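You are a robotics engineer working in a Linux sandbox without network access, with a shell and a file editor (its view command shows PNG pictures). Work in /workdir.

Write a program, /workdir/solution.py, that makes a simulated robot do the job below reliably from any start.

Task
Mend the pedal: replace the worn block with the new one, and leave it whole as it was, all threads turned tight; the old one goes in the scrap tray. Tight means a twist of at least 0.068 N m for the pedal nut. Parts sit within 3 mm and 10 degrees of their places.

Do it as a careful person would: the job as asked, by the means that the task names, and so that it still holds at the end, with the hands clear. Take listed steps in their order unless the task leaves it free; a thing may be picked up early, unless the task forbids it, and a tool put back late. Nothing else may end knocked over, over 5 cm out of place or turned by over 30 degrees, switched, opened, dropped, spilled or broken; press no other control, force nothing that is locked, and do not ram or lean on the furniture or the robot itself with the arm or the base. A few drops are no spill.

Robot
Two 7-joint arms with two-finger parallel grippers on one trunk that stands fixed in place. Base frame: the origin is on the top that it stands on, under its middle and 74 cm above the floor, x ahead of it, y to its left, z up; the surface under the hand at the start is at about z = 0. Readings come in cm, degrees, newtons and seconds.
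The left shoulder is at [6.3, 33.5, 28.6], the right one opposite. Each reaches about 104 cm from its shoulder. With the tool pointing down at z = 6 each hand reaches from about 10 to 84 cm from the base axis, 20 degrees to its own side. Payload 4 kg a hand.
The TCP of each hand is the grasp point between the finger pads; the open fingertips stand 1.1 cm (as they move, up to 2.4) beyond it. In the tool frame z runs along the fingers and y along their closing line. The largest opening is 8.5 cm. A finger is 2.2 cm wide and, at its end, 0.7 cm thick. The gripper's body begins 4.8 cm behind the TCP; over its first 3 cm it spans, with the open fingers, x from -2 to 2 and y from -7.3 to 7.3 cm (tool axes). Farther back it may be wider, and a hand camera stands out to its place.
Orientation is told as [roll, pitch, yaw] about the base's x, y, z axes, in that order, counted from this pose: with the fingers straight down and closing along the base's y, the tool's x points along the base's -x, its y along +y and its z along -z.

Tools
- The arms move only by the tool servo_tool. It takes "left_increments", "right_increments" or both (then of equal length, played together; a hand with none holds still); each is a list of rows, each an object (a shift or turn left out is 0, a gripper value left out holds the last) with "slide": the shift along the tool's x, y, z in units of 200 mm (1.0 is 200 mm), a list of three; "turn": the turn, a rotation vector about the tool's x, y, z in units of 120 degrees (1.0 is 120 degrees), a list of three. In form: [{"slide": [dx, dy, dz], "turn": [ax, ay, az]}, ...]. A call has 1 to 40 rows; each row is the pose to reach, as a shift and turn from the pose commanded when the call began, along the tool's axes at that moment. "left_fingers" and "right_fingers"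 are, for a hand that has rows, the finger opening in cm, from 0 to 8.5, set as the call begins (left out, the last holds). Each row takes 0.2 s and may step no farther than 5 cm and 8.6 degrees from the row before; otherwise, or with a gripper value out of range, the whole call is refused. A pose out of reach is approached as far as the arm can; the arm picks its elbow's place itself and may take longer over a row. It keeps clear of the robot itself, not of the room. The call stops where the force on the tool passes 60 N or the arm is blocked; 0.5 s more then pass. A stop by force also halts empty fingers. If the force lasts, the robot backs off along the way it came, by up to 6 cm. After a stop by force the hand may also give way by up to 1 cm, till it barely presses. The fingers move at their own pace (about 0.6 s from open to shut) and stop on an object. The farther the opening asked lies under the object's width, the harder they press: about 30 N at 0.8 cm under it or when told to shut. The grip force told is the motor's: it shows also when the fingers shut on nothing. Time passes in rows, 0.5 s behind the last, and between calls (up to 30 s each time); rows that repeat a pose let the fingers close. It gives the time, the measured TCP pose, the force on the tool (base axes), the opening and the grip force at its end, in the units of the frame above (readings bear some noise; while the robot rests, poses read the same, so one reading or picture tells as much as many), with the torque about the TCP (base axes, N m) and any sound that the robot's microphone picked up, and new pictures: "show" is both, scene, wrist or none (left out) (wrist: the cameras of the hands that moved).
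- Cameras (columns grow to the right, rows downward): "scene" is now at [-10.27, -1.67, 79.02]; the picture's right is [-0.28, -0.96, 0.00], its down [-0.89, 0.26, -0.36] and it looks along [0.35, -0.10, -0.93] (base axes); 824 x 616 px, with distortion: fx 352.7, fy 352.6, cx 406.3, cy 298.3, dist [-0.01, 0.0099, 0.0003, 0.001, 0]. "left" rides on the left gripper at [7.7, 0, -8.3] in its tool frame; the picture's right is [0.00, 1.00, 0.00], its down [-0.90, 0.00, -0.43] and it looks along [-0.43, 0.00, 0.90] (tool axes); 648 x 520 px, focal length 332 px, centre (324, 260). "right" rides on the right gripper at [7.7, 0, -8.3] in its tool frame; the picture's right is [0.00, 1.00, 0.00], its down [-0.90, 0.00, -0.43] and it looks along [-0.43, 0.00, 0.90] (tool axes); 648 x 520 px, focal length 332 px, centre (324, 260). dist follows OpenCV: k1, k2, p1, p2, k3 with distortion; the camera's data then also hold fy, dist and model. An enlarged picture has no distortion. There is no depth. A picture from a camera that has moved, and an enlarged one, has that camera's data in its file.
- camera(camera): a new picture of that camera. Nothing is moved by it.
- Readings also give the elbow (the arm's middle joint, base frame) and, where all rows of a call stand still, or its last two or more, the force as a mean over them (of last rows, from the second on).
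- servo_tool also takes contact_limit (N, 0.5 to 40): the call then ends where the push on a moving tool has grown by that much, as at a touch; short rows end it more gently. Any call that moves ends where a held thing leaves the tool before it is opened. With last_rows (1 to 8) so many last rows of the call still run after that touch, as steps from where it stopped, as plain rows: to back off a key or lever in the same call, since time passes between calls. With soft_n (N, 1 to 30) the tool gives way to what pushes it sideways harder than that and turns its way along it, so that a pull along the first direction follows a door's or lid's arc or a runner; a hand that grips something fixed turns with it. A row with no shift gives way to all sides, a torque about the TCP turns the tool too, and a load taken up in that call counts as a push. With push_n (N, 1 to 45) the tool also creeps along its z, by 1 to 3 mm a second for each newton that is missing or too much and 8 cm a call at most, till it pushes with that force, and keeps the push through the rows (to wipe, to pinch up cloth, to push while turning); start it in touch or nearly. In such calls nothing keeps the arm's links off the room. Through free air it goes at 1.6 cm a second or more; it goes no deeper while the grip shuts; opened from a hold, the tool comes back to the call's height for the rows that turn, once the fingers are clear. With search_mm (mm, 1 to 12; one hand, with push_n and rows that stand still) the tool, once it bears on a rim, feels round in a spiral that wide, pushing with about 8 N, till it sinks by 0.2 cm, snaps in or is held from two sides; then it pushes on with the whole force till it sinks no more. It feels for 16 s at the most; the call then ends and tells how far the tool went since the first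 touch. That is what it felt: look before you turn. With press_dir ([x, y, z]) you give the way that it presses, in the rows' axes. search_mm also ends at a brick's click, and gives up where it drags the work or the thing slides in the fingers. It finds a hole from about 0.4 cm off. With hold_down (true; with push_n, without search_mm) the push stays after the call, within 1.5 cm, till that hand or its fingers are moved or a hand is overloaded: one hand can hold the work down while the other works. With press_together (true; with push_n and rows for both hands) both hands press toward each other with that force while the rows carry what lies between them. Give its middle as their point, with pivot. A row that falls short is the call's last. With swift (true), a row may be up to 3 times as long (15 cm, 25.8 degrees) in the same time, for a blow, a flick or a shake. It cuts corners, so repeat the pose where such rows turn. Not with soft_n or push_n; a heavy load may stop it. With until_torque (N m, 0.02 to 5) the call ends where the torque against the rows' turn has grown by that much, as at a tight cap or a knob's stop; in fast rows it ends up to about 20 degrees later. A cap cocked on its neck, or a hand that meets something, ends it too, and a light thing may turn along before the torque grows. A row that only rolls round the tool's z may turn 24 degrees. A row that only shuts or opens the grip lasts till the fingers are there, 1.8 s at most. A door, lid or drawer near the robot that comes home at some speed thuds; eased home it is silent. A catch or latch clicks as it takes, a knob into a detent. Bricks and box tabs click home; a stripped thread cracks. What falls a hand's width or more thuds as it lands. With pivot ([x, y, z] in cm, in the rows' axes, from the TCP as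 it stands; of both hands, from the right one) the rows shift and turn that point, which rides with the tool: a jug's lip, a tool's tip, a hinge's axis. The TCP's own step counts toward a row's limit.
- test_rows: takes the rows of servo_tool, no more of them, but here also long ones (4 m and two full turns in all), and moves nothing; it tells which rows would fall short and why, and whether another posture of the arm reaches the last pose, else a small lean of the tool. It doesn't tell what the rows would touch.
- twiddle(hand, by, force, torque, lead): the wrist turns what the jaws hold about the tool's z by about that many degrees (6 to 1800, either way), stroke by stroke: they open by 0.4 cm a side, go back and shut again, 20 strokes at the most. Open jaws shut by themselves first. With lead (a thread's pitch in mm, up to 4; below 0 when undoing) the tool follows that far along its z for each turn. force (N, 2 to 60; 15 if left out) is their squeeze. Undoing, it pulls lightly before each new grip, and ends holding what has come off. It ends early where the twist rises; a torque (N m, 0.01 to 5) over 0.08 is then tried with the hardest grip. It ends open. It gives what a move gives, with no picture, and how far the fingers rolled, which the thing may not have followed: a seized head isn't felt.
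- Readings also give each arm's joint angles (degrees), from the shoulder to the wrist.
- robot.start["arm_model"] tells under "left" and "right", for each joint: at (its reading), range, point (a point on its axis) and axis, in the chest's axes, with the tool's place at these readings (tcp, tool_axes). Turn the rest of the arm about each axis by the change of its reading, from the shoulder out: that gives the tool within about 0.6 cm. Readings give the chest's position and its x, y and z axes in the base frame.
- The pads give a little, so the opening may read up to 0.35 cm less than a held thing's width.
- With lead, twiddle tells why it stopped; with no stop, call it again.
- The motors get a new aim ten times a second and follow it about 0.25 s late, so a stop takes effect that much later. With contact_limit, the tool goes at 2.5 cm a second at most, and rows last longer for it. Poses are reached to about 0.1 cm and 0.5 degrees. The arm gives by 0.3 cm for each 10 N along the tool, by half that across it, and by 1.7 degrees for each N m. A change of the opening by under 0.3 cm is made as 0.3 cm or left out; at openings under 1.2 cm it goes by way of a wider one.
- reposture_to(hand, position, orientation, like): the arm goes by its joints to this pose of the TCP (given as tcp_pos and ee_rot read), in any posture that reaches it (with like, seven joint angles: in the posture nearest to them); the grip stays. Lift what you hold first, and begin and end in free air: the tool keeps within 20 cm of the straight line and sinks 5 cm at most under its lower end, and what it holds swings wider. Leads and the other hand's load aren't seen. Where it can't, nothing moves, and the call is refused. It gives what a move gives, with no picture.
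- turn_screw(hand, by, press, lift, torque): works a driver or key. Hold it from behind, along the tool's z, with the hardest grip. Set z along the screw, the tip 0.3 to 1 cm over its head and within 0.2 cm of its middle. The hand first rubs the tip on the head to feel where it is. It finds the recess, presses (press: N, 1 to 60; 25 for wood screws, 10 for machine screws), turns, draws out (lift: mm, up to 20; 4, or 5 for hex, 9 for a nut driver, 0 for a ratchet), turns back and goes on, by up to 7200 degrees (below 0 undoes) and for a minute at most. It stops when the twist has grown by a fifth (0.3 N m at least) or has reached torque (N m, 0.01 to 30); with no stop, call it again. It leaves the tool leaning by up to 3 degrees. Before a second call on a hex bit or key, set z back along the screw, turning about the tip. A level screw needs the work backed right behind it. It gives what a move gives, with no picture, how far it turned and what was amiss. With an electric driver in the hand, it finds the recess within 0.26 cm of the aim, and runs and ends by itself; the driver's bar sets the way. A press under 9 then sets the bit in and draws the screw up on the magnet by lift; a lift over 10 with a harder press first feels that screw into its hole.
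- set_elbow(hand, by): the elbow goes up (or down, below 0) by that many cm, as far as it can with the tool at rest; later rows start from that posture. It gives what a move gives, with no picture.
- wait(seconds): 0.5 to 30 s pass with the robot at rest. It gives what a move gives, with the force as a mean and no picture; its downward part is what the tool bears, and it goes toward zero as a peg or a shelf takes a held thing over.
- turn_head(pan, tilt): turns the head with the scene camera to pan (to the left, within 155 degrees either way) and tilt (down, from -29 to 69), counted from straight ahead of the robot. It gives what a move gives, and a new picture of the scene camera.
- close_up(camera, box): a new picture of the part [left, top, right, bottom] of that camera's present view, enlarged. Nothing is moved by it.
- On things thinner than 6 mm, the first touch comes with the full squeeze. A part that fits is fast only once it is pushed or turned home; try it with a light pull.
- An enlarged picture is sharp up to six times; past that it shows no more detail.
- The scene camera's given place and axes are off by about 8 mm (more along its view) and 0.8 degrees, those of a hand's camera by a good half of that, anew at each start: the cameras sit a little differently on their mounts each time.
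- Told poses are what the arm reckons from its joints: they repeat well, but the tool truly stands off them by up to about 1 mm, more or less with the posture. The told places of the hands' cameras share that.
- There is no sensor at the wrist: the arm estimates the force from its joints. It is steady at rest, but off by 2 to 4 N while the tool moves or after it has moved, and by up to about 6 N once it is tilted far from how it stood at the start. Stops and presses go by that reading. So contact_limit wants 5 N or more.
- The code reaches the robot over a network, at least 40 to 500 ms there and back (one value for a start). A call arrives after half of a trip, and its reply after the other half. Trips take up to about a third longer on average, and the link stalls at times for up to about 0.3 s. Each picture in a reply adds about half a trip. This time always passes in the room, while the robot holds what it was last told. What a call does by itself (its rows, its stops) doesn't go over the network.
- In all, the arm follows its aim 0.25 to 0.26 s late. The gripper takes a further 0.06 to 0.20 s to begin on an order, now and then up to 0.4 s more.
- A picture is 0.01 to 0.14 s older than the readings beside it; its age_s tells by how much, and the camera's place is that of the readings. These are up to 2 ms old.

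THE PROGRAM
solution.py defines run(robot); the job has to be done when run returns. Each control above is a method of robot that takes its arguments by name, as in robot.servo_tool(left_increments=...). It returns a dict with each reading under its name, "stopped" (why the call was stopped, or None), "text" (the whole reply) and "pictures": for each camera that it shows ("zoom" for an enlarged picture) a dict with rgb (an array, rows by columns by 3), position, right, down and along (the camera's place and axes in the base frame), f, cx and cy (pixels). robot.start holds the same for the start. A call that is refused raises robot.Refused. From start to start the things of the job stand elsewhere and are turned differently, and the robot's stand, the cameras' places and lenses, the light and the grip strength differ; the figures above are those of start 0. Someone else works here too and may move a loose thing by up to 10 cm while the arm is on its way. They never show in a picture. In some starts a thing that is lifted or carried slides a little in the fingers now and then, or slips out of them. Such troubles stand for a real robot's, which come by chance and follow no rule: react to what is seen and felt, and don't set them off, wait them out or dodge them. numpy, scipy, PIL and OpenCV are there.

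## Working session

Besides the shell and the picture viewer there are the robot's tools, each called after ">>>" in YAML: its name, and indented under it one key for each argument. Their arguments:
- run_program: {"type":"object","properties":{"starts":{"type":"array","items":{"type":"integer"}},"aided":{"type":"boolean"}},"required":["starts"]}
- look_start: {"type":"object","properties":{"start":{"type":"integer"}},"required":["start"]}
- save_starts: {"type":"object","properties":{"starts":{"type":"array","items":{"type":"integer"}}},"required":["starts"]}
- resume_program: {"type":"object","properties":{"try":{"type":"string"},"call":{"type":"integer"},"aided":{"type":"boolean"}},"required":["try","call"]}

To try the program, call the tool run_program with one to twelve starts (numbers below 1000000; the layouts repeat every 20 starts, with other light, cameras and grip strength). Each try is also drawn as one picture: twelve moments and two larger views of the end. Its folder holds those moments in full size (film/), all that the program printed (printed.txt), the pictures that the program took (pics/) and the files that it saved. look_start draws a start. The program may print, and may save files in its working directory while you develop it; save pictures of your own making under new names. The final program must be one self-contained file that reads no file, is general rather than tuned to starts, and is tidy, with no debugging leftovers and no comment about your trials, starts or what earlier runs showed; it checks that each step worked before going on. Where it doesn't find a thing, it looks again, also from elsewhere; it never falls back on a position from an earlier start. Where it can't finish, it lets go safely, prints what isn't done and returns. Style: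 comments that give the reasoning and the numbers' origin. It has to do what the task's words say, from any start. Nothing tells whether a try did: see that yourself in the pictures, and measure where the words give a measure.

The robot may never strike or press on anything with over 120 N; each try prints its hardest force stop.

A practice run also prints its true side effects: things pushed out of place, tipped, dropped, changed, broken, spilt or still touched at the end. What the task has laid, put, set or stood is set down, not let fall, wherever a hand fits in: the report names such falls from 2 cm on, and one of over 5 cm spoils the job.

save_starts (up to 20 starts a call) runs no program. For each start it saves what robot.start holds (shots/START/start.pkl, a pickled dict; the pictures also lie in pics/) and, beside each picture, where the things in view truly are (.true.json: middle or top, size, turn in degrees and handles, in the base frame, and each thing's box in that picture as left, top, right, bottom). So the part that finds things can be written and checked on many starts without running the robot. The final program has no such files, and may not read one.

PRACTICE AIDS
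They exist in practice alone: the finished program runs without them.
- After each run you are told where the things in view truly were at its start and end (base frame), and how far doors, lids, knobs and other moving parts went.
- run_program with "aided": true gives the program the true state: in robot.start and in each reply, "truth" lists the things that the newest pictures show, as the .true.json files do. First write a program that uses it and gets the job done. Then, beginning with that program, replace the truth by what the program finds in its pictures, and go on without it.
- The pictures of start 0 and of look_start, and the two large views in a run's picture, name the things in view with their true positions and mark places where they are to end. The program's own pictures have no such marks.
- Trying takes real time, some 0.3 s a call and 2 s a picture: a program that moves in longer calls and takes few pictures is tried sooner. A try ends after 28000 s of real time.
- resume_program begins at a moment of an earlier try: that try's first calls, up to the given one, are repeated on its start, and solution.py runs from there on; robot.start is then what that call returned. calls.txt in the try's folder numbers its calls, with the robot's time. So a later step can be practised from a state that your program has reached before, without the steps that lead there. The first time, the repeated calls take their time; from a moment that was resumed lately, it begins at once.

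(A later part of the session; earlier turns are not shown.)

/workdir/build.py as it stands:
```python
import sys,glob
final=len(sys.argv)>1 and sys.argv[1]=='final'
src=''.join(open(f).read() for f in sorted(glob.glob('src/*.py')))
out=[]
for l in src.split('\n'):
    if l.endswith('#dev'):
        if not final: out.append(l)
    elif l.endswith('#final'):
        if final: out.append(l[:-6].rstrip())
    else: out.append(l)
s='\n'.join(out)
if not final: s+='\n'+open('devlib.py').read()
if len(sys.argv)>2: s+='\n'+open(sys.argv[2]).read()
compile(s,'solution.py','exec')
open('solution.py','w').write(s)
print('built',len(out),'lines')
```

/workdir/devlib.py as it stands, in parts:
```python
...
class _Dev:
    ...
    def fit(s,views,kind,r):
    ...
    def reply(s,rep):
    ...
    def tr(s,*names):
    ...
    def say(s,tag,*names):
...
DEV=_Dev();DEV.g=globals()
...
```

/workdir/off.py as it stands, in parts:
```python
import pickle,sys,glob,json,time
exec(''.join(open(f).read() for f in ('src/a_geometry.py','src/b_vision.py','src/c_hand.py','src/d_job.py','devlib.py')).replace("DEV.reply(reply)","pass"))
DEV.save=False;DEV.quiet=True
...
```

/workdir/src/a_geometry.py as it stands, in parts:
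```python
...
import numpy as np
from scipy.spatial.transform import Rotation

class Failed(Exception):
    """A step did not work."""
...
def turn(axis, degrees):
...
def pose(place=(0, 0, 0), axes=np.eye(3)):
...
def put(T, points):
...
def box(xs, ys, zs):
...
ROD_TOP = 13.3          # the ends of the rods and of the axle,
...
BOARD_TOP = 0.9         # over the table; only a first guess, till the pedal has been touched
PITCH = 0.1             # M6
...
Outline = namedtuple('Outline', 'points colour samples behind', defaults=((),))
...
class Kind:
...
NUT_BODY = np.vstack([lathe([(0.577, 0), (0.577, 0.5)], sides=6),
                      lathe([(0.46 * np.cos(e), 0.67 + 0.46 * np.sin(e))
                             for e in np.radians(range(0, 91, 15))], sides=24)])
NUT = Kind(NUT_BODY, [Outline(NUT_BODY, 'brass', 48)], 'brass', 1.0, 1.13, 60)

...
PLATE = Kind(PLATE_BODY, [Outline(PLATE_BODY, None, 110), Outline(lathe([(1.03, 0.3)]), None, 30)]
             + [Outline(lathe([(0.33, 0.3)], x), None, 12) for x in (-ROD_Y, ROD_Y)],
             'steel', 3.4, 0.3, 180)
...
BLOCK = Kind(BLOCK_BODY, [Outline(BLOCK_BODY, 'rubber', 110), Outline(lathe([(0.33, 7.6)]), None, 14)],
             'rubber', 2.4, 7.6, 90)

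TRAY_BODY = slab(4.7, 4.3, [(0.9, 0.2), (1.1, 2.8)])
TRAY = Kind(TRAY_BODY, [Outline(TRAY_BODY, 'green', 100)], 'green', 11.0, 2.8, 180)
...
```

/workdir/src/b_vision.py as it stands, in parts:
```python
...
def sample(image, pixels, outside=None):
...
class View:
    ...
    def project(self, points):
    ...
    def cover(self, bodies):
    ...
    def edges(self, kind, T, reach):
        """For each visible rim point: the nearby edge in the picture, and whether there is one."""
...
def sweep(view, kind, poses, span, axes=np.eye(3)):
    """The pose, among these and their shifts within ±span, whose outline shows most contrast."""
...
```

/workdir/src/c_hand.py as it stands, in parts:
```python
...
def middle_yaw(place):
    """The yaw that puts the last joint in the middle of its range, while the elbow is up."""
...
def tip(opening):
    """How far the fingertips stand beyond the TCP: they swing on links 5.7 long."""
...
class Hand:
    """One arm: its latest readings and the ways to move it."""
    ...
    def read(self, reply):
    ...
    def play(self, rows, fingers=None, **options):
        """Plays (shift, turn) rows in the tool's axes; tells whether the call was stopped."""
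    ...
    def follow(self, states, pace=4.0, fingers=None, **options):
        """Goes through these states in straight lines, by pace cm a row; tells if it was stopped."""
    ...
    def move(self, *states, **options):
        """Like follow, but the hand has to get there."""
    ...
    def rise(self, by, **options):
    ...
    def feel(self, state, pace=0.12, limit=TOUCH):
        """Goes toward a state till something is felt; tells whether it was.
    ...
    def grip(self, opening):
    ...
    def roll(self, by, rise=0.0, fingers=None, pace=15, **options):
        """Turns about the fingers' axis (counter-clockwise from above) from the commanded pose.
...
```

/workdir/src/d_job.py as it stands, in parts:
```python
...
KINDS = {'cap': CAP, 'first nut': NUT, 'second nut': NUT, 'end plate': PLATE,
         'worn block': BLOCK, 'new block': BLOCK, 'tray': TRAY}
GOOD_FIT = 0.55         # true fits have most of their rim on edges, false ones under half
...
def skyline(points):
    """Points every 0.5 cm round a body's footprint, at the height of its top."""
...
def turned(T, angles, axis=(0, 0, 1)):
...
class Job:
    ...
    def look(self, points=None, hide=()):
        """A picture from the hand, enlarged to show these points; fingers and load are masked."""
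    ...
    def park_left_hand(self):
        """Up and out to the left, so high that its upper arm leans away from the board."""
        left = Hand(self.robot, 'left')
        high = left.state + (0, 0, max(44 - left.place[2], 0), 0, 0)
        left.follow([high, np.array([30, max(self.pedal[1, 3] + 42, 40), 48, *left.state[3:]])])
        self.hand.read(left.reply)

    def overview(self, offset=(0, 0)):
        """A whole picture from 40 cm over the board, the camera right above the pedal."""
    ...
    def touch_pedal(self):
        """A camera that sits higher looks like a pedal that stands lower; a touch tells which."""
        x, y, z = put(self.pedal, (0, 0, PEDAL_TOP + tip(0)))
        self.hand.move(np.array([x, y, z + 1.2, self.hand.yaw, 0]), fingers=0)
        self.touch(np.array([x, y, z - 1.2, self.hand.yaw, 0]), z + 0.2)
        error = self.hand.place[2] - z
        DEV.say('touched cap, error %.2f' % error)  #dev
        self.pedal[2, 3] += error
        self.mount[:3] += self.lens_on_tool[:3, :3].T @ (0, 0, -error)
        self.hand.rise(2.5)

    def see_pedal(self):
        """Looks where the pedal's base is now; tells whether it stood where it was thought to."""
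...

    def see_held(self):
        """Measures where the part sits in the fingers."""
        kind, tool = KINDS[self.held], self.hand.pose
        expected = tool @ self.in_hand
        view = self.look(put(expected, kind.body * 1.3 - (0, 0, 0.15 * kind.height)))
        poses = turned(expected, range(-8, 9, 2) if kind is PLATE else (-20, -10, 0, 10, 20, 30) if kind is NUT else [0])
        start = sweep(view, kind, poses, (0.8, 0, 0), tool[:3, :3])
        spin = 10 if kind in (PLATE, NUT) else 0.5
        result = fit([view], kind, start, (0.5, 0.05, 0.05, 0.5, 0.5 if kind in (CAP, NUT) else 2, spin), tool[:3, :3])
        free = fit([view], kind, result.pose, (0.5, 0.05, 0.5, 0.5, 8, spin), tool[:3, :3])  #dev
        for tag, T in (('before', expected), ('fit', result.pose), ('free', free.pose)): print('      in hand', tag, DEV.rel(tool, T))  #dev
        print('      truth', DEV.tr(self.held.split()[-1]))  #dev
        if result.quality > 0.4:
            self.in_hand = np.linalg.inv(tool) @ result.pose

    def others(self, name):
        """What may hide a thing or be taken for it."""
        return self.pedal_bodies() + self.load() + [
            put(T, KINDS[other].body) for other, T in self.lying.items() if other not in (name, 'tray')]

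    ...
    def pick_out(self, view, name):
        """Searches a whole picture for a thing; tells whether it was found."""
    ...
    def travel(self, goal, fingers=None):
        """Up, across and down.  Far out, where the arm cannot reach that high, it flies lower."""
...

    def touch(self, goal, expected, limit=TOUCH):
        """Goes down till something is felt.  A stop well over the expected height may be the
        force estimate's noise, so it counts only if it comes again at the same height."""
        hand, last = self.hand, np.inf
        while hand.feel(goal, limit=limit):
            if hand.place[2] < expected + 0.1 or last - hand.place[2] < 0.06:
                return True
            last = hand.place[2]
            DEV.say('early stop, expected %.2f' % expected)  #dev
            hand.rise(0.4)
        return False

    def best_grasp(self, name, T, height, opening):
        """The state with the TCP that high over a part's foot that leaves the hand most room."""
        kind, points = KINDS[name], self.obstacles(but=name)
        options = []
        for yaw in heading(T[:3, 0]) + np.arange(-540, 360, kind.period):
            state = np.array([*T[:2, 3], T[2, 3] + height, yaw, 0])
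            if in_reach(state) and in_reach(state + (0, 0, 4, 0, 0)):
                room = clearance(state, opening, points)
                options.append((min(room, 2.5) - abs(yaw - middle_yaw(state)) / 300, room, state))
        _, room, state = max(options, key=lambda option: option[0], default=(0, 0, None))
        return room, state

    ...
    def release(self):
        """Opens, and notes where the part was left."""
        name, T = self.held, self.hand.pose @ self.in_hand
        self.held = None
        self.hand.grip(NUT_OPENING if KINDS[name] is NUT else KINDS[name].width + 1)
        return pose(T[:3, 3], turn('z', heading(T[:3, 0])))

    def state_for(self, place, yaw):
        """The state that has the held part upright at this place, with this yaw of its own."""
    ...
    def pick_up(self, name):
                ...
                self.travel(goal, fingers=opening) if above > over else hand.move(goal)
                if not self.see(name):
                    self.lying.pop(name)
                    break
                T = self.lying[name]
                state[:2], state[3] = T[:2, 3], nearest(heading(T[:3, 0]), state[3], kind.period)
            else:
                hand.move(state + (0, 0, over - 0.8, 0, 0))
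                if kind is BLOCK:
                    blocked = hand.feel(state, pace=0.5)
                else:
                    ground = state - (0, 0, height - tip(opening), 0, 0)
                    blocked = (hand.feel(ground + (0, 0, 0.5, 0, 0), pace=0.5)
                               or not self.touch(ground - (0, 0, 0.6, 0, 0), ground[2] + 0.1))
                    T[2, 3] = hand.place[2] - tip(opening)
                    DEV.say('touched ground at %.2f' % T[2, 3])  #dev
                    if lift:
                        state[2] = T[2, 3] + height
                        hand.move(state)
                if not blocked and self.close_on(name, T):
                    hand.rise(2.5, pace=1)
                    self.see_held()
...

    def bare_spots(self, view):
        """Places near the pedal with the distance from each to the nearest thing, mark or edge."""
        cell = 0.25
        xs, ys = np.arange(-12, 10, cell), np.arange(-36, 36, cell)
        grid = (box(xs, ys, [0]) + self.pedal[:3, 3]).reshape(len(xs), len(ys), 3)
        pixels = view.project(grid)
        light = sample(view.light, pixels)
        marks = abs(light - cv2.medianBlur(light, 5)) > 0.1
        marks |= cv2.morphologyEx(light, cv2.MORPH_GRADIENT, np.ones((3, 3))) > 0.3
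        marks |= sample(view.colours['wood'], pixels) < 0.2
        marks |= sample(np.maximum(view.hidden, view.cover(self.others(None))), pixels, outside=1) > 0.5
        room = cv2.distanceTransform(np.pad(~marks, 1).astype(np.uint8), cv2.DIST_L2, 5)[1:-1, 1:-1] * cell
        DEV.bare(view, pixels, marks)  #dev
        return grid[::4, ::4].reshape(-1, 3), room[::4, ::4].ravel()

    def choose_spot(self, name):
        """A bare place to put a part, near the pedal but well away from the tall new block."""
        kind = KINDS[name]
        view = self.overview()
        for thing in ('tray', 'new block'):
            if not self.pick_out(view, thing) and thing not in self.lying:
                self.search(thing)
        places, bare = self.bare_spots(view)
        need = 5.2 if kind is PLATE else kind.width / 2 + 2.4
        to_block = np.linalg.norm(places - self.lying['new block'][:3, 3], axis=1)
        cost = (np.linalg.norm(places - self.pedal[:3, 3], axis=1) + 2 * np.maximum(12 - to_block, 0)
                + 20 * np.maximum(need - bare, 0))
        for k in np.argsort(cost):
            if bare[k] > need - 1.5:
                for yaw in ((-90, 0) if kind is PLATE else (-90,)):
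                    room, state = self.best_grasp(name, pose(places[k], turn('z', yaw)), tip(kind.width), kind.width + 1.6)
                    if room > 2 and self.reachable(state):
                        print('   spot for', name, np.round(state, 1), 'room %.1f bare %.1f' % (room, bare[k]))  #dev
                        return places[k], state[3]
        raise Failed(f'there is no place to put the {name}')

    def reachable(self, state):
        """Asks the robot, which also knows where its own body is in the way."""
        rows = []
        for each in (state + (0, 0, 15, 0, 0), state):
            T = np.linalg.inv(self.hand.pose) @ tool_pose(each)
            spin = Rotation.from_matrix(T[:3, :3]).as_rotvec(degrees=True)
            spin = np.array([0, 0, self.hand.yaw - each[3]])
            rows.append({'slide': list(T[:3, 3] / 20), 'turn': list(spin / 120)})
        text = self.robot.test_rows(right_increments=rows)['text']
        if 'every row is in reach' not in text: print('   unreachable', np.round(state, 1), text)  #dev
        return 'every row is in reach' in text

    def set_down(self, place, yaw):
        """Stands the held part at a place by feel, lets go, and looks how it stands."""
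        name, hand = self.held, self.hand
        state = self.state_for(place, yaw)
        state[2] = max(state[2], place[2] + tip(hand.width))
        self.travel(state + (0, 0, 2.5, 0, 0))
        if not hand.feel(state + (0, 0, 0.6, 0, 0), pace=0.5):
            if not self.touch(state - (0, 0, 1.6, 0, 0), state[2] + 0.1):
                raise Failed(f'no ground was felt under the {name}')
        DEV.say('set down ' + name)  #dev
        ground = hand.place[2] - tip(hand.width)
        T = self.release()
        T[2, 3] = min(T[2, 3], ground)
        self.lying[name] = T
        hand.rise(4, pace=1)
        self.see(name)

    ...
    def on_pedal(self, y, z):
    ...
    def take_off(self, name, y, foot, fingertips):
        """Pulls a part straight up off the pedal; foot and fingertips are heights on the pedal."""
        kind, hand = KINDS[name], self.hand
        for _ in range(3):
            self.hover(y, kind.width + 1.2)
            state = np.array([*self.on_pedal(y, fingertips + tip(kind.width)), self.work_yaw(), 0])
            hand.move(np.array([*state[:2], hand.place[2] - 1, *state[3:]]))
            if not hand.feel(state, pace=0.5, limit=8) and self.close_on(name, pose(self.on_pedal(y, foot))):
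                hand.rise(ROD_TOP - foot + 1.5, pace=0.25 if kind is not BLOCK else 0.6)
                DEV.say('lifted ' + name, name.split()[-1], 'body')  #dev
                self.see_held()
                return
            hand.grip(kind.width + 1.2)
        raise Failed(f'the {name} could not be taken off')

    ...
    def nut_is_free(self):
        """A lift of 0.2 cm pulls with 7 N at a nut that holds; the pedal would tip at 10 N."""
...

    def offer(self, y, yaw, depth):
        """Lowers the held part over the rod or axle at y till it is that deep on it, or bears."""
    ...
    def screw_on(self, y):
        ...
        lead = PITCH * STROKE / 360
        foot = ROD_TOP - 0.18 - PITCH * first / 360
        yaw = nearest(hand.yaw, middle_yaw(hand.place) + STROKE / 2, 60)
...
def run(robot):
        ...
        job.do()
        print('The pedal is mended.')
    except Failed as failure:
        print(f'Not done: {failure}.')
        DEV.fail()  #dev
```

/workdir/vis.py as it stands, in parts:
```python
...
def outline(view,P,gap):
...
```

>>> resume_program:
  try: "runs/020_start0"
  call: 131
  aided: true

```text
start 0: the program crashed; ended at 495 s after 100 calls; force stops 0; side effects: none; picture: runs/021_start0/film.png
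truly, at the start (base frame, cm): rubber block middle [23.5, 11.3, 9.4], turned -90.0 degrees; new block middle [31.2, 9.4, 4.7], turned -78.0 degrees; end plate middle [23.5, 8.0, 13.3], turned -90.0 degrees; pedal nut middle [23.5, 11.3, 14.0], turned -90.0 degrees; pedal nut middle [23.5, 4.7, 14.0], turned -90.0 degrees; pedal cap middle [23.5, 8.0, 14.2], turned -90.0 degrees; worn block middle [23.5, 4.7, 9.4], turned -90.0 degrees; ped scrap top [23.0, -8.5, 1.3], turned -90.0 degrees; pedal leaflet middle [51.1, 2.3, 13.3], turned -91.0 degrees; scrap tray middle [23.0, -8.5, 2.3], turned -90.0 degrees; pedal body middle [23.5, 8.0, 7.5], turned -90.0 degrees
truly, at the end (base frame, cm): rubber block middle [23.5, 11.3, 9.4], turned -90.0 degrees; new block middle [31.2, 9.4, 4.7], turned -78.0 degrees; end plate middle [23.5, 8.0, 13.4], turned -90.0 degrees; pedal nut middle [21.6, 21.9, 1.4], turned -176.0 degrees; pedal nut middle [28.6, 23.0, 1.5], turned 60.0 degrees; pedal cap middle [17.5, 19.0, 1.6], turned -60.0 degrees; worn block middle [23.5, 4.7, 9.4], turned -90.0 degrees; ped scrap top [23.0, -8.5, 1.3], turned -90.0 degrees; pedal body middle [23.5, 8.0, 7.5], turned -90.0 degrees; pedal board middle [23.0, 8.0, 0.8], turned -90.0 degrees; scrap tray middle [23.0, -8.5, 2.3], turned -90.0 degrees; pedal leaflet middle [51.1, 2.3, 13.3], turned -91.0 degrees
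 0.4 [(False, np.float64(1.51), np.float64(1.3), np.float64(1.6)), (False, np.float64(1.58), np.float64(0.8), np.float64(1.3)), (False, np.float64(1.47), np.float64(0.3), np.float64(2.3)), (False, np.float64(1.54), np.float64(0.3), np.float64(0.9))]
6 0.12 [(False, np.float64(1.62), np.float64(0.2), np.float64(1.7)), (False, np.float64(1.46), np.float64(0.3), np.float64(1.8)), (False, np.float64(1.58), np.float64(0.4), np.float64(0.8)), (False, np.float64(1.56), np.float64(0.6), np.float64(1.8))]
6 0.4 [(False, np.float64(1.62), np.float64(0.1), np.float64(2.3)), (False, np.float64(1.47), np.float64(0.1), np.float64(1.3)), (False, np.float64(1.51), np.float64(0.9), np.float64(1.8)), (False, np.float64(1.42), np.float64(0.3), np.float64(0.8))]
7 0.12 [(False, np.float64(1.49), np.float64(1.1), np.float64(1.2)), (False, np.float64(1.41), np.float64(0.8), np.float64(2.2)), (False, np.float64(1.42), np.float64(1.2), np.float64(1.0)), (False, np.float64(1.58), np.float64(1.0), np.float64(1.1))]
7 0.4 [(False, np.float64(1.62), np.float64(0.5), np.float64(1.5)), (False, np.float64(1.61), np.float64(1.5), np.float64(2.0)), (False, np.float64(1.59), np.float64(0.1), np.float64(1.3)), (False, np.float64(1.61), np.float64(-0.3), np.float64(2.7))]
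8 0.12 [(False, np.float64(1.63), np.float64(0.4), np.float64(1.5)), (False, np.float64(1.43), np.float64(0.1), np.float64(0.8)), (False, np.float64(1.54), np.float64(-0.3), np.float64(0.9)), (False, np.float64(1.59), np.float64(0.1), np.float64(1.7))]
   STOP stopped in row 4 (right hand): the held thing left the tool; the commanded pose is now the measured one
   HEARD ['heard: thud']
Traceback (most recent call last):
  File "solution.py", line 1220, in run
    st=h.feel(s+(0,0,2+k*4,0,0),pace=pace,limit=lim);out.append((st,round(z0-h.place[2],2),round(f0,1),round(h.force[2],1)))
  File "solution.py", line 466, in feel
    return self.follow([state], pace, contact_limit=limit)
           ~~~~~~~~~~~^^^^^^^^^^^^^^^^^^^^^^^^^^^^^^^^^^^^
  File "solution.py", line 447, in follow
    if self.play(rows, fingers, **options):
       ~~~~~~~~~^^^^^^^^^^^^^^^^^^^^^^^^^^
  File "solution.py", line 428, in play
    raise Dropped('a part slipped out of the fingers')
<run_path>.Dropped: a part slipped out of the fingers
```

```bash
cd /workdir; head -14 runs/021_start0/printed.txt | sed 's/np.float64//g' | cut -c1-260
```

```text
[ 338.2] start: p [19.55 23.97  5.8 ] yaw -90.9 tilt 0.2 w 1.00 F [0.5 0.8 2.5] el [19.39, -2.3, 54.1]  pedal nut [19.6, 24.2, 3.4] y-1 t11 | pedal nut [28.6, 23.0, 1.5] y60 t0
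False
[ 339.7] a: p [19.52 23.95  4.05] yaw -90.9 tilt 0.2 w 1.00 F [ 0.  -0.7  1.7] el [19.49, -1.7, 53.3]  pedal nut [19.5, 24.1, 1.7] y-1 t11 | pedal nut [28.6, 23.0, 1.5] y60 t0
True
[ 341.6] b: p [19.53 24.    3.9 ] yaw -90.9 tilt 0.2 w 1.00 F [-0.4 -0.7  2.4] el [19.6, -1.72, 53.2]  pedal nut [19.6, 24.2, 1.5] y-1 t11 | pedal nut [28.6, 23.0, 1.5] y60 t0
True
[ 343.3] b: p [19.52 23.98  3.9 ] yaw -91.3 tilt 0.1 w 1.00 F [ 0.3 -0.9  2.2] el [19.4, -1.6, 53.21]  pedal nut [19.6, 24.2, 1.5] y-1 t11 | pedal nut [28.6, 23.0, 1.5] y60 t0
True
[ 345.0] b: p [19.5  23.99  3.9 ] yaw -91.3 tilt 0.3 w 1.00 F [ 0.3 -0.8  2. ] el [19.4, -1.69, 53.31]  pedal nut [19.5, 24.2, 1.5] y-1 t10 | pedal nut [28.6, 23.0, 1.5] y60 t0
5 0.12 [(False, (1.49), (0.9), (2.6)), (False, (1.48), (0.4), (1.0)), (False, (1.54), (0.7), (1.7)), (False, (1.53), (-0.1), (1.4))]
5 0.4 [(False, (1.51), (1.3), (1.6)), (False, (1.58), (0.8), (1.3)), (False, (1.47), (0.3), (2.3)), (False, (1.54), (0.3), (0.9))]
6 0.12 [(False, (1.62), (0.2), (1.7)), (False, (1.46), (0.3), (1.8)), (False, (1.58), (0.4), (0.8)), (False, (1.56), (0.6), (1.8))]
6 0.4 [(False, (1.62), (0.1), (2.3)), (False, (1.47), (0.1), (1.3)), (False, (1.51), (0.9), (1.8)), (False, (1.42), (0.3), (0.8))]
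7 0.12 [(False, (1.49), (1.1), (1.2)), (False, (1.41), (0.8), (2.2)), (False, (1.42), (1.2), (1.0)), (False, (1.58), (1.0), (1.1))]
```

```bash
cd /workdir; grep -E "^[0-9]+ 4[23][0-9]\." runs/020_start0/calls.txt | tr '\n' ';'; cat > /tmp/x.py <<'E'
def run(robot):
    h=Hand(robot,'right');DEV.job=type('J',(),{'hand':h})
    DEV.say('start','new')
    aim=np.array([23.48,4.70,14.22+8.02,-90,0])
    for mode in ('search','circle'):
      for off in ((0,.1),(.12,0),(-.15,-.15),(0,.3),(.3,0),(-.3,.3)):
        a=aim+(*off,0,0,0)
        h.move(a+(0,0,1.2,0,0));h.move(a+(0,0,.4,0,0))
        st=h.feel(a-(0,0,1.2,0,0));d0=aim[2]-h.place[2];t=h.reply['clock']
        txt=''
        if st:
            if mode=='search':
                h.play([((0,0,0),(0,0,0))]*2,push_n=6,search_mm=4);txt=[l for l in h.reply['text'].split('\n') if not l.startswith(('left_', 'right_', 'chest', 'head', 'clock'))]
            else:
                h.play([((r*np.cos(k*.8),r*np.sin(k*.8),0),(0,0,0)) for k,r in enumerate(np.linspace(.12,.25,16))],push_n=4)
        DEV.say('%s %s stop %s d0 %.2f d1 %.2f t %.1f %s'%(mode,off,st,d0,aim[2]-h.place[2],h.reply['clock']-t,txt),'new','body')
        h.follow([np.array([*h.place[:2],aim[2]+1.2,-90,0])],pace=.6)
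E
python3 build.py dev /tmp/x.py
```

```text
182 420.9 s servo_tool;183 422.4 s servo_tool;184 422.6 s close_up;185 427.6 s servo_tool;186 427.8 s close_up;187 428.3 s close_up;188 429.5 s servo_tool;189 430.4 s servo_tool;190 433.0 s servo_tool;191 433.9 s servo_tool;192 435.9 s servo_tool;193 436.8 s servo_tool;194 437.9 s servo_tool;195 438.9 s servo_tool;built 1157 lines
```

>>> resume_program:
  try: "runs/020_start0"
  call: 187
  aided: true

```text
start 0: the program ran to its end; ended at 593 s after 59 calls; force stops 0; side effects: ped block1 is still touched; picture: runs/022_start0/film.png
truly, at the start (base frame, cm): rubber block middle [23.5, 11.3, 9.4], turned -90.0 degrees; new block middle [31.2, 9.4, 4.7], turned -78.0 degrees; end plate middle [23.5, 8.0, 13.3], turned -90.0 degrees; pedal nut middle [23.5, 11.3, 14.0], turned -90.0 degrees; pedal nut middle [23.5, 4.7, 14.0], turned -90.0 degrees; pedal cap middle [23.5, 8.0, 14.2], turned -90.0 degrees; worn block middle [23.5, 4.7, 9.4], turned -90.0 degrees; ped scrap top [23.0, -8.5, 1.3], turned -90.0 degrees; pedal leaflet middle [51.1, 2.3, 13.3], turned -91.0 degrees; scrap tray middle [23.0, -8.5, 2.3], turned -90.0 degrees; pedal body middle [23.5, 8.0, 7.5], turned -90.0 degrees
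truly, at the end (base frame, cm): rubber block middle [23.4, 11.3, 9.4], turned -89.0 degrees; new block middle [23.0, 5.1, 18.9], turned -180.0 degrees; end plate middle [24.6, 27.0, 1.1], turned 180.0 degrees; pedal nut middle [19.5, 24.0, 1.5], turned -2.0 degrees; pedal nut middle [28.6, 23.0, 1.5], turned 60.0 degrees; pedal cap middle [17.5, 19.0, 1.6], turned -60.0 degrees; worn block middle [22.9, -8.2, 5.1], turned -90.0 degrees; ped scrap top [23.0, -8.5, 1.3], turned -90.0 degrees; pedal body middle [23.4, 8.0, 7.5], turned -89.0 degrees; pedal board middle [23.0, 8.0, 0.8], turned -90.0 degrees; scrap tray middle [23.0, -8.5, 2.3], turned -90.0 degrees; pedal leaflet middle [51.1, 2.3, 13.3], turned -91.0 degrees
 body [23.4, 7.9, 7.5] y-89 t0
[ 492.1] search (0, 0.3) stop True d0 -0.05 d1 8.02 t 10.7 ["right joints allow a turn about the tool's z of: [240.0, -210.0]", 'the right tool went since the first touch: [-0.05, -0.34, -8.07]']: p [23.43  4.64 14.22] yaw -90.1 tilt -0.2 w 2.40 F [0.1 0.  2.5] el [19.51, -18.69, 65.81]  new block [23.5, 4.6, 9.9] y180 t0 | pedal body [23.4, 7.9, 7.5] y-89 t0
[ 512.9] search (0.3, 0) stop True d0 -0.04 d1 7.98 t 12.9 ["right joints allow a turn about the tool's z of: [240.0, -210.0]", 'the right tool went since the first touch: [-0.36, -0.06, -8.01]']: p [23.44  4.65 14.26] yaw -90.0 tilt 0.4 w 2.40 F [ 0.2 -0.3  2.9] el [19.5, -18.88, 65.91]  new block [23.5, 4.6, 9.9] y-180 t1 | pedal body [23.4, 7.9, 7.5] y-89 t0
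[ 533.0] search (-0.3, 0.3) stop True d0 -0.06 d1 7.96 t 12.3 ["right joints allow a turn about the tool's z of: [240.0, -210.0]", 'the right tool went since the first touch: [0.27, -0.38, -8.03]']: p [23.47  4.63 14.28] yaw -90.2 tilt 0.5 w 2.40 F [ 0.1 -0.3  3.2] el [19.68, -18.98, 65.81]  new block [23.5, 4.6, 9.9] y180 t1 | pedal body [23.4, 7.9, 7.5] y-89 t0
[ 544.7] circle (0, 0.1) stop True d0 0.14 d1 0.90 t 3.9 : p [23.39  4.8  21.34] yaw -90.1 tilt -0.6 w 2.40 F [ 0.8 -4.2  2.3] el [17.59, -21.79, 67.5]  new block [23.4, 4.7, 17.0] y180 t1 | pedal body [23.4, 7.9, 7.5] y-89 t0
[ 554.4] circle (0.12, 0) stop True d0 0.11 d1 0.60 t 3.9 : p [23.44  4.83 21.64] yaw -89.6 tilt -0.5 w 2.40 F [-0.4 -2.9  1.6] el [17.49, -22.0, 67.5]  new block [23.5, 4.7, 17.3] y-180 t0 | pedal body [23.4, 7.9, 7.5] y-89 t0
[ 563.8] circle (-0.15, -0.15) stop True d0 0.09 d1 0.78 t 3.9 : p [23.34  4.68 21.46] yaw -90.1 tilt -0.2 w 2.40 F [ 1.1 -2.8  1.7] el [17.3, -22.2, 67.59]  new block [23.4, 4.6, 17.1] y180 t1 | pedal body [23.4, 7.9, 7.5] y-89 t0
[ 573.5] circle (0, 0.3) stop True d0 -0.07 d1 -0.03 t 3.9 : p [23.43  5.15 22.27] yaw -90.1 tilt -0.2 w 2.40 F [-0.1 -3.5  4.5] el [17.6, -22.1, 67.5]  new block [23.4, 5.1, 17.9] y180 t0 | pedal body [23.4, 7.9, 7.5] y-89 t0
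[ 582.4] circle (0.3, 0) stop True d0 -0.04 d1 -0.03 t 3.9 : p [23.61  4.92 22.27] yaw -89.9 tilt -0.2 w 2.40 F [ 0.2 -0.8  1.6] el [17.39, -22.19, 67.61]  new block [23.6, 4.9, 17.9] y-180 t0 | pedal body [23.4, 7.9, 7.5] y-89 t0
[ 592.0] circle (-0.3, 0.3) stop True d0 -0.04 d1 0.02 t 3.9 : p [23.22  4.95 22.22] yaw -90.0 tilt -0.7 w 2.40 F [ 1.  -5.1  4.9] el [17.29, -22.0, 67.59]  new block [23.3, 4.9, 17.9] y-180 t1 | pedal body [23.4, 8.0, 7.5] y-89 t0
```

```bash
cd /workdir; cat runs/022_start0/printed.txt | sed -e 's/ el \[[^]]*\]//' -e "s/, \"right joints allow[^\"]*\"//" | cut -c1-420
```

```text
[ 428.8] start: p [23.46  4.65 23.75] yaw -89.9 tilt -0.1 w 2.32 F [ 0.3 -0.3  1.8]  new block [23.5, 4.6, 19.4] y-180 t0
   STOP stopped in row 2 (right hand): it sank and bears again, or is held from two sides; the commanded pose is now the measured one
[ 448.3] search (0, 0.1) stop True d0 0.78 d1 8.48 t 14.1 ["right joints allow a turn about the tool's z of: [240.0, -210.0]", 'the right tool went since the first touch: [-0.03, -0.12, 0.01]', 'stopped in row 2 (right hand): it sank and bears again, or is held from two sides; the commanded pose is now the measured one']: p [23.42  4.65 13.76] yaw -90.4 tilt 0.2 w 2.32 F [0.2 0.1 3.9]  new block [23.5, 4.6, 9.4] y180
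[ 466.8] search (0.12, 0) stop True d0 0.09 d1 8.09 t 10.2 ["right joints allow a turn about the tool's z of: [240.0, -210.0]", 'the right tool went since the first touch: [-0.07, -0.07, -8.01]']: p [23.48  4.67 14.15] yaw -90.2 tilt 0.2 w 2.32 F [-0.8 -0.1  2.4]  new block [23.5, 4.6, 9.8] y180 t0 | pedal body [23.4, 7.9, 7.5] y-89 t0
[ 475.8] search (-0.15, -0.15) stop False d0 1.20 d1 1.20 t 0.0 : p [23.38  4.6  21.04] yaw -90.1 tilt 0.1 w 2.32 F [ 0.8 -0.2  1.9]  new block [23.4, 4.6, 16.7] y180 t0 | pedal body [23.4, 7.9, 7.5] y-89 t0
[ 492.1] search (0, 0.3) stop True d0 -0.05 d1 8.02 t 10.7 ["right joints allow a turn about the tool's z of: [240.0, -210.0]", 'the right tool went since the first touch: [-0.05, -0.34, -8.07]']: p [23.43  4.64 14.22] yaw -90.1 tilt -0.2 w 2.40 F [0.1 0.  2.5]  new block [23.5, 4.6, 9.9] y180 t0 | pedal body [23.4, 7.9, 7.5] y-89 t0
[ 512.9] search (0.3, 0) stop True d0 -0.04 d1 7.98 t 12.9 ["right joints allow a turn about the tool's z of: [240.0, -210.0]", 'the right tool went since the first touch: [-0.36, -0.06, -8.01]']: p [23.44  4.65 14.26] yaw -90.0 tilt 0.4 w 2.40 F [ 0.2 -0.3  2.9]  new block [23.5, 4.6, 9.9] y-180 t1 | pedal body [23.4, 7.9, 7.5] y-89 t0
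[ 533.0] search (-0.3, 0.3) stop True d0 -0.06 d1 7.96 t 12.3 ["right joints allow a turn about the tool's z of: [240.0, -210.0]", 'the right tool went since the first touch: [0.27, -0.38, -8.03]']: p [23.47  4.63 14.28] yaw -90.2 tilt 0.5 w 2.40 F [ 0.1 -0.3  3.2]  new block [23.5, 4.6, 9.9] y180 t1 | pedal body [23.4, 7.9, 7.5] y-89 t0
[ 544.7] circle (0, 0.1) stop True d0 0.14 d1 0.90 t 3.9 : p [23.39  4.8  21.34] yaw -90.1 tilt -0.6 w 2.40 F [ 0.8 -4.2  2.3]  new block [23.4, 4.7, 17.0] y180 t1 | pedal body [23.4, 7.9, 7.5] y-89 t0
[ 554.4] circle (0.12, 0) stop True d0 0.11 d1 0.60 t 3.9 : p [23.44  4.83 21.64] yaw -89.6 tilt -0.5 w 2.40 F [-0.4 -2.9  1.6]  new block [23.5, 4.7, 17.3] y-180 t0 | pedal body [23.4, 7.9, 7.5] y-89 t0
[ 563.8] circle (-0.15, -0.15) stop True d0 0.09 d1 0.78 t 3.9 : p [23.34  4.68 21.46] yaw -90.1 tilt -0.2 w 2.40 F [ 1.1 -2.8  1.7]  new block [23.4, 4.6, 17.1] y180 t1 | pedal body [23.4, 7.9, 7.5] y-89 t0
[ 573.5] circle (0, 0.3) stop True d0 -0.07 d1 -0.03 t 3.9 : p [23.43  5.15 22.27] yaw -90.1 tilt -0.2 w 2.40 F [-0.1 -3.5  4.5]  new block [23.4, 5.1, 17.9] y180 t0 | pedal body [23.4, 7.9, 7.5] y-89 t0
[ 582.4] circle (0.3, 0) stop True d0 -0.04 d1 -0.03 t 3.9 : p [23.61  4.92 22.27] yaw -89.9 tilt -0.2 w 2.40 F [ 0.2 -0.8  1.6]  new block [23.6, 4.9, 17.9] y-180 t0 | pedal body [23.4, 7.9, 7.5] y-89 t0
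[ 592.0] circle (-0.3, 0.3) stop True d0 -0.04 d1 0.02 t 3.9 : p [23.22  4.95 22.22] yaw -90.0 tilt -0.7 w 2.40 F [ 1.  -5.1  4.9]  new block [23.3, 4.9, 17.9] y-180 t1 | pedal body [23.4, 8.0, 7.5] y-89 t0
```

```bash
cd /workdir; python3 - <<'E'
p='src/a_geometry.py';s=open(p).read()
s=s.replace("""             'rubber', 2.4, 7.6, 90)
""","""             'rubber', 2.4, 7.6, 90)
WORN = replace(BLOCK, outlines=[outline._replace(colour=None) for outline in BLOCK.outlines])
""")
s=s.replace("""NUT = Kind(NUT_BODY, [Outline(NUT_BODY, 'brass', 48)], 'brass', 1.0, 1.13, 60)""","""NUT = Kind(NUT_BODY, [Outline(NUT_BODY, 'brass', 48)], 'brass', 1.0, 1.13, 60)""")
open(p,'w').write(s)

p='src/d_job.py';s=open(p).read()
s=s.replace("'worn block': BLOCK,","'worn block': WORN,")
s=s.replace("""left.follow([high, np.array([30, max(self.pedal[1, 3] + 42, 40), 48, *left.state[3:]])])""",
"""left.follow([high, np.array([26, self.pedal[1, 3] + 50, 52, *left.state[3:]])])""")
a=s.index("    def see_held(self):");b=s.index("    def others(self, name):")
s=s[:a]+'''    def see_held(self):
        """Measures where the part sits in the fingers."""
        kind, tool = KINDS[self.held], self.hand.pose
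        expected = tool @ self.in_hand
        view = self.look(put(expected, kind.body * 1.3 - (0, 0, 0.15 * kind.height)))
        poses = turned(expected, range(-8, 9, 2) if kind is PLATE else [0])
        start = sweep(view, kind, poses, (0.8, 0, 0), tool[:3, :3])
        spin = 10 if kind is PLATE else 0.5
        result = fit([view], kind, start, (0.5, 0.05, 0.05, 0.5, 0.5, spin), tool[:3, :3])
        free = fit([view], kind, result.pose, (0.5, 0.05, 0.5, 0.5, 8, spin), tool[:3, :3])  #dev
        for tag, T in (('before', expected), ('fit', result.pose), ('free', free.pose)): print('      in hand', tag, DEV.rel(tool, T))  #dev
        print('      truth', DEV.tr(self.held.split()[-1]))  #dev
        if result.quality > 0.4:
            self.in_hand = np.linalg.inv(tool) @ result.pose

'''+s[b:]
a=s.index("    def touch(self, goal");b=s.index("    def best_grasp(")
s=s[:a]+s[b:]
s=s.replace("self.touch(np.array([x, y, z - 1.2, self.hand.yaw, 0]), z + 0.2)","self.hand.feel(np.array([x, y, z - 1.2, self.hand.yaw, 0]))")
s=s.replace("or not self.touch(ground - (0, 0, 0.6, 0, 0), ground[2] + 0.1))","or not hand.feel(ground - (0, 0, 0.6, 0, 0)))")
s=s.replace("""        if not hand.feel(state + (0, 0, 0.6, 0, 0), pace=0.5):
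            if not self.touch(state - (0, 0, 1.6, 0, 0), state[2] + 0.1):
                raise Failed(f'no ground was felt under the {name}')
""","""        if not hand.feel(state + (0, 0, 1, 0, 0), pace=0.5) and not hand.feel(state - (0, 0, 1.6, 0, 0)):
            raise Failed(f'no ground was felt under the {name}')
""")
s=s.replace("T[2, 3] = min(T[2, 3], ground)","T[2, 3] = place[2] if ground > place[2] - 0.45 else place[2] - BOARD_TOP")
s=s.replace("if kind is BLOCK:\n                    blocked","if kind.height > 5:\n                    blocked")
s=s.replace("pace=0.25 if kind is not BLOCK else 0.6)","pace=0.6 if kind.height > 5 else 0.25)")

a=s.index("    def choose_spot(self, name):");b=s.index("    def reachable(")
s=s[:a]+'''    def choose_spot(self, name):
        """A bare place to put a part; the biggest part, the plate, has first choice."""
        view = self.overview()
        for thing in ('tray', 'new block'):
            if not self.pick_out(view, thing) and thing not in self.lying:
                self.search(thing)
        marks = self.marks(view)
        if name != 'end plate' and 'end plate' not in self.lying:
            place, yaw = self.best_spot('end plate', marks)
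            kept = put(pose(place, turn('z', yaw)), box(np.arange(-5, 5.1, 0.5), np.arange(-4, 4.1, 0.5), [0]))
            marks = np.vstack([marks, kept[:, :2]])
        return self.best_spot(name, marks)

    def best_spot(self, name, marks):
        """Near the pedal, well away from the tall new block, with bare wood under part and fingers."""
        kind, tree = KINDS[name], cKDTree(marks)
        opening = kind.width + 1.6
        footprint = np.vstack([skyline(kind.body), skyline(box((-1.1, 1.1), (-opening / 2 - 1, opening / 2 + 1), [0]))])
        places = self.pedal[:3, 3] + box(np.arange(-11, 9), np.arange(-34, 35), [0])
        to_block = np.linalg.norm(places - self.lying['new block'][:3, 3], axis=1)
        cost = np.linalg.norm(places - self.pedal[:3, 3], axis=1) + 2 * np.maximum(12 - to_block, 0)
        options = []
        for yaw in (-90, 0):
            under = places[:, None, :2] + (footprint @ turn('z', yaw).T)[:, :2]
            bare = np.minimum(tree.query(under)[0].min(1), tree.query(places[:, :2])[0] - kind.width / 2)
            options += [(cost[k] + 10 * max(1.2 - bare[k], 0), k, yaw) for k in np.flatnonzero(bare > 0.4)]
        for _, k, yaw in sorted(options):
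            room, state = self.best_grasp(name, pose(places[k], turn('z', yaw)), tip(kind.width), opening, 180)
            if room > 1.5 and self.reachable(state):
                print('   spot for', name, np.round(state, 1), 'room %.1f' % room)  #dev
                return places[k], state[3]
        raise Failed(f'there is no place to put the {name}')

'''+s[b:]
a=s.index("    def bare_spots(self, view):");b=s.index("    def choose_spot(")
s=s[:a]+'''    def marks(self, view):
        """The places (x, y) round the pedal that don't show bare wood: things, print and edges."""
        xs, ys = np.arange(-16, 14, 0.25), np.arange(-40, 40, 0.25)
        grid = (box(xs, ys, [0]) + self.pedal[:3, 3]).reshape(len(xs), len(ys), 3)
        pixels = view.project(grid)
        light = sample(view.light, pixels)
        marks = abs(light - cv2.medianBlur(light, 5)) > 0.1
        marks |= cv2.morphologyEx(light, cv2.MORPH_GRADIENT, np.ones((3, 3))) > 0.3
        marks |= sample(view.colours['wood'], pixels) < 0.2
        marks |= sample(np.maximum(view.hidden, view.cover(self.others(None))), pixels, outside=1) > 0.5
        DEV.bare(view, pixels, marks)  #dev
        return grid[marks][:, :2]

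'''+s[b:]
s=s.replace("def best_grasp(self, name, T, height, opening):","def best_grasp(self, name, T, height, opening, period=None):")
s=s.replace("np.arange(-540, 360, kind.period):","np.arange(-540, 360, period or kind.period):")

a=s.index("    def offer(self, y, yaw, depth):");b=s.index("        self.held = None\n        lead = PITCH")
s=s[:a]+'''    def offer(self, y, yaw, shift=(0, 0)):
        """Holds the part just over the rod or axle at y; gives the state in which they would meet."""
        hand = self.hand
        for _ in range(3):
            self.travel(self.state_for(self.on_pedal(y, ROD_TOP + 1.5), yaw()))
            if self.see_pedal():
                break
        self.see_held()
        aim = self.state_for(self.on_pedal(y, ROD_TOP) + (*shift, 0), yaw())
        hand.move(aim + (0, 0, 1.0, 0, 0))
        hand.move(aim + (0, 0, 0.4, 0, 0))
        return aim

    def slide_on(self, y, seat, press=0):
        """Puts the held part on its seat, a height on the pedal, and lets go."""
        hand, name = self.hand, self.held
        for _ in range(3):
            home = self.offer(y, self.work_yaw)[2] - (ROD_TOP - seat)
            for search in (True, True, False):
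                hand.feel(hand.state - (0, 0, hand.place[2] - home + 0.5, 0, 0))
                DEV.say('lowered %s: over home %.2f' % (name, hand.place[2] - home), name.split()[-1], 'body')  #dev
                if hand.place[2] - home < 0.3 or not search:
                    break
                # The holes have 0.03 cm of play, and rubber doesn't slide down a chamfer by itself.
                hand.play([((0, 0, 0), (0, 0, 0))] * 2, push_n=6, search_mm=4)
                DEV.say('searched %s: over home %.2f' % (name, hand.place[2] - home), name.split()[-1], 'body')  #dev
                if hand.place[2] - home < 0.3:
                    break
            if hand.place[2] - home < 0.3:
                if press:
                    hand.feel(hand.state - (0, 0, 1.2, 0, 0), limit=press)
                DEV.say('seated %s: over home %.2f' % (name, hand.place[2] - home), name.split()[-1], 'body')  #dev
                self.release()
                hand.rise(3, pace=1)
                return
            hand.rise(home + ROD_TOP - seat + 1.5 - hand.place[2], pace=0.5)
        raise Failed(f'the {name} does not go on')

    def screw_on(self, y):
        hand, name = self.hand, self.held
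        first = 270
        for shift in ((0, 0), (0, 0), (0.15, 0), (-0.15, 0), (0, 0.15), (0, -0.15)):
            aim = self.offer(y, lambda: middle_yaw(self.pedal[:3, 3]) + first / 2, shift)
            hand.feel(aim - (0, 0, 0.6, 0, 0))
            DEV.say('   offered nut, sunk %.2f' % (aim[2] - hand.place[2]), 'nut')  #dev
            hand.roll(-first, push_n=4)
            DEV.say('   started, sunk %.2f' % (aim[2] - hand.place[2]), 'nut')  #dev
            if not self.nut_is_free():
                break
        else:
            raise Failed(f'the {name} does not catch its thread')
'''+s[b:]
s=s.replace("foot = ROD_TOP - 0.18 - PITCH * first / 360","foot = ROD_TOP - 0.07 - PITCH * first / 360")
open(p,'w').write(s)
p='src/a_geometry.py';s=open(p).read()
s=s.replace("from scipy.spatial.transform","from scipy.spatial import cKDTree\nfrom scipy.spatial.transform")
open(p,'w').write(s)

p='devlib.py';s=open(p).read()
s+='''
def _reply(s,rep):
    new=rep.get('truth') or []
    if not new: return
    s.last=new;j=s.job
    seen=s.__dict__.setdefault('seen',{});cnt={}
    for t in new:
        if 'centre' not in t: continue
        c=np.array(t['centre']);n=t['name']
        if n=='pedal nut' or (j and j.held and j.held.split()[-1] in n and n!='rubber block'): seen.pop(n,None);continue
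        if n in seen and np.linalg.norm(seen[n]-c)>1.0 and 'clock' in rep: print('   MOVED %s %s -> %s y%d t%d at %.1f tcp %s'%(n,seen[n],c,t['yaw'],t['tilt'],rep['clock'],rep.get('right_tcp_pos')))
        seen[n]=c
    if j and j.held and 'right_tcp_pos' in rep:
        key={'cap':'pedal cap'}.get(j.held,'pedal nut' if 'nut' in j.held else j.held)
        c=[t for t in new if t['name']==key]
        if c:
            t=min(c,key=lambda t:np.linalg.norm(np.array(t['centre'])-j.hand.place))
            L=s.g['put'](np.linalg.inv(j.hand.pose),t['centre'])
            if getattr(s,'grip',(None,))[0]==j.held and (np.linalg.norm(L-s.grip[1])>0.2 or abs(t['tilt']-s.grip[2])>2.5):
                print('   SLID %s %s t%d -> %s t%d at %.1f (held %.1f s)'%(j.held,np.round(s.grip[1],2),s.grip[2],np.round(L,2),t['tilt'],rep['clock'],rep['clock']-s.t0))
            if getattr(s,'grip',(None,))[0]!=j.held: s.t0=rep['clock']
            s.grip=(j.held,L,t['tilt'])
    elif j and not j.held: s.grip=(None,)
_Dev.reply=_reply
def _fail(s):
    import traceback;print(traceback.format_exc()[-500:])
    s.job.robot.wait(seconds=2);s.reply(s.job.robot.camera(camera='scene'));print(s.tr('block','plate','nut','cap'))
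    print('\\n'.join(['.'*99]*16))
_Dev.fail=_fail
'''
open(p,'w').write(s)
p='src/d_job.py';s=open(p).read()
s=s.replace("""        print('The pedal is mended.')
""","""        print('The pedal is mended.')
        print('\\n'.join(['.'*99]*16))  #dev
""")
open(p,'w').write(s)
E
python3 build.py
```

```text
built 1159 lines
```

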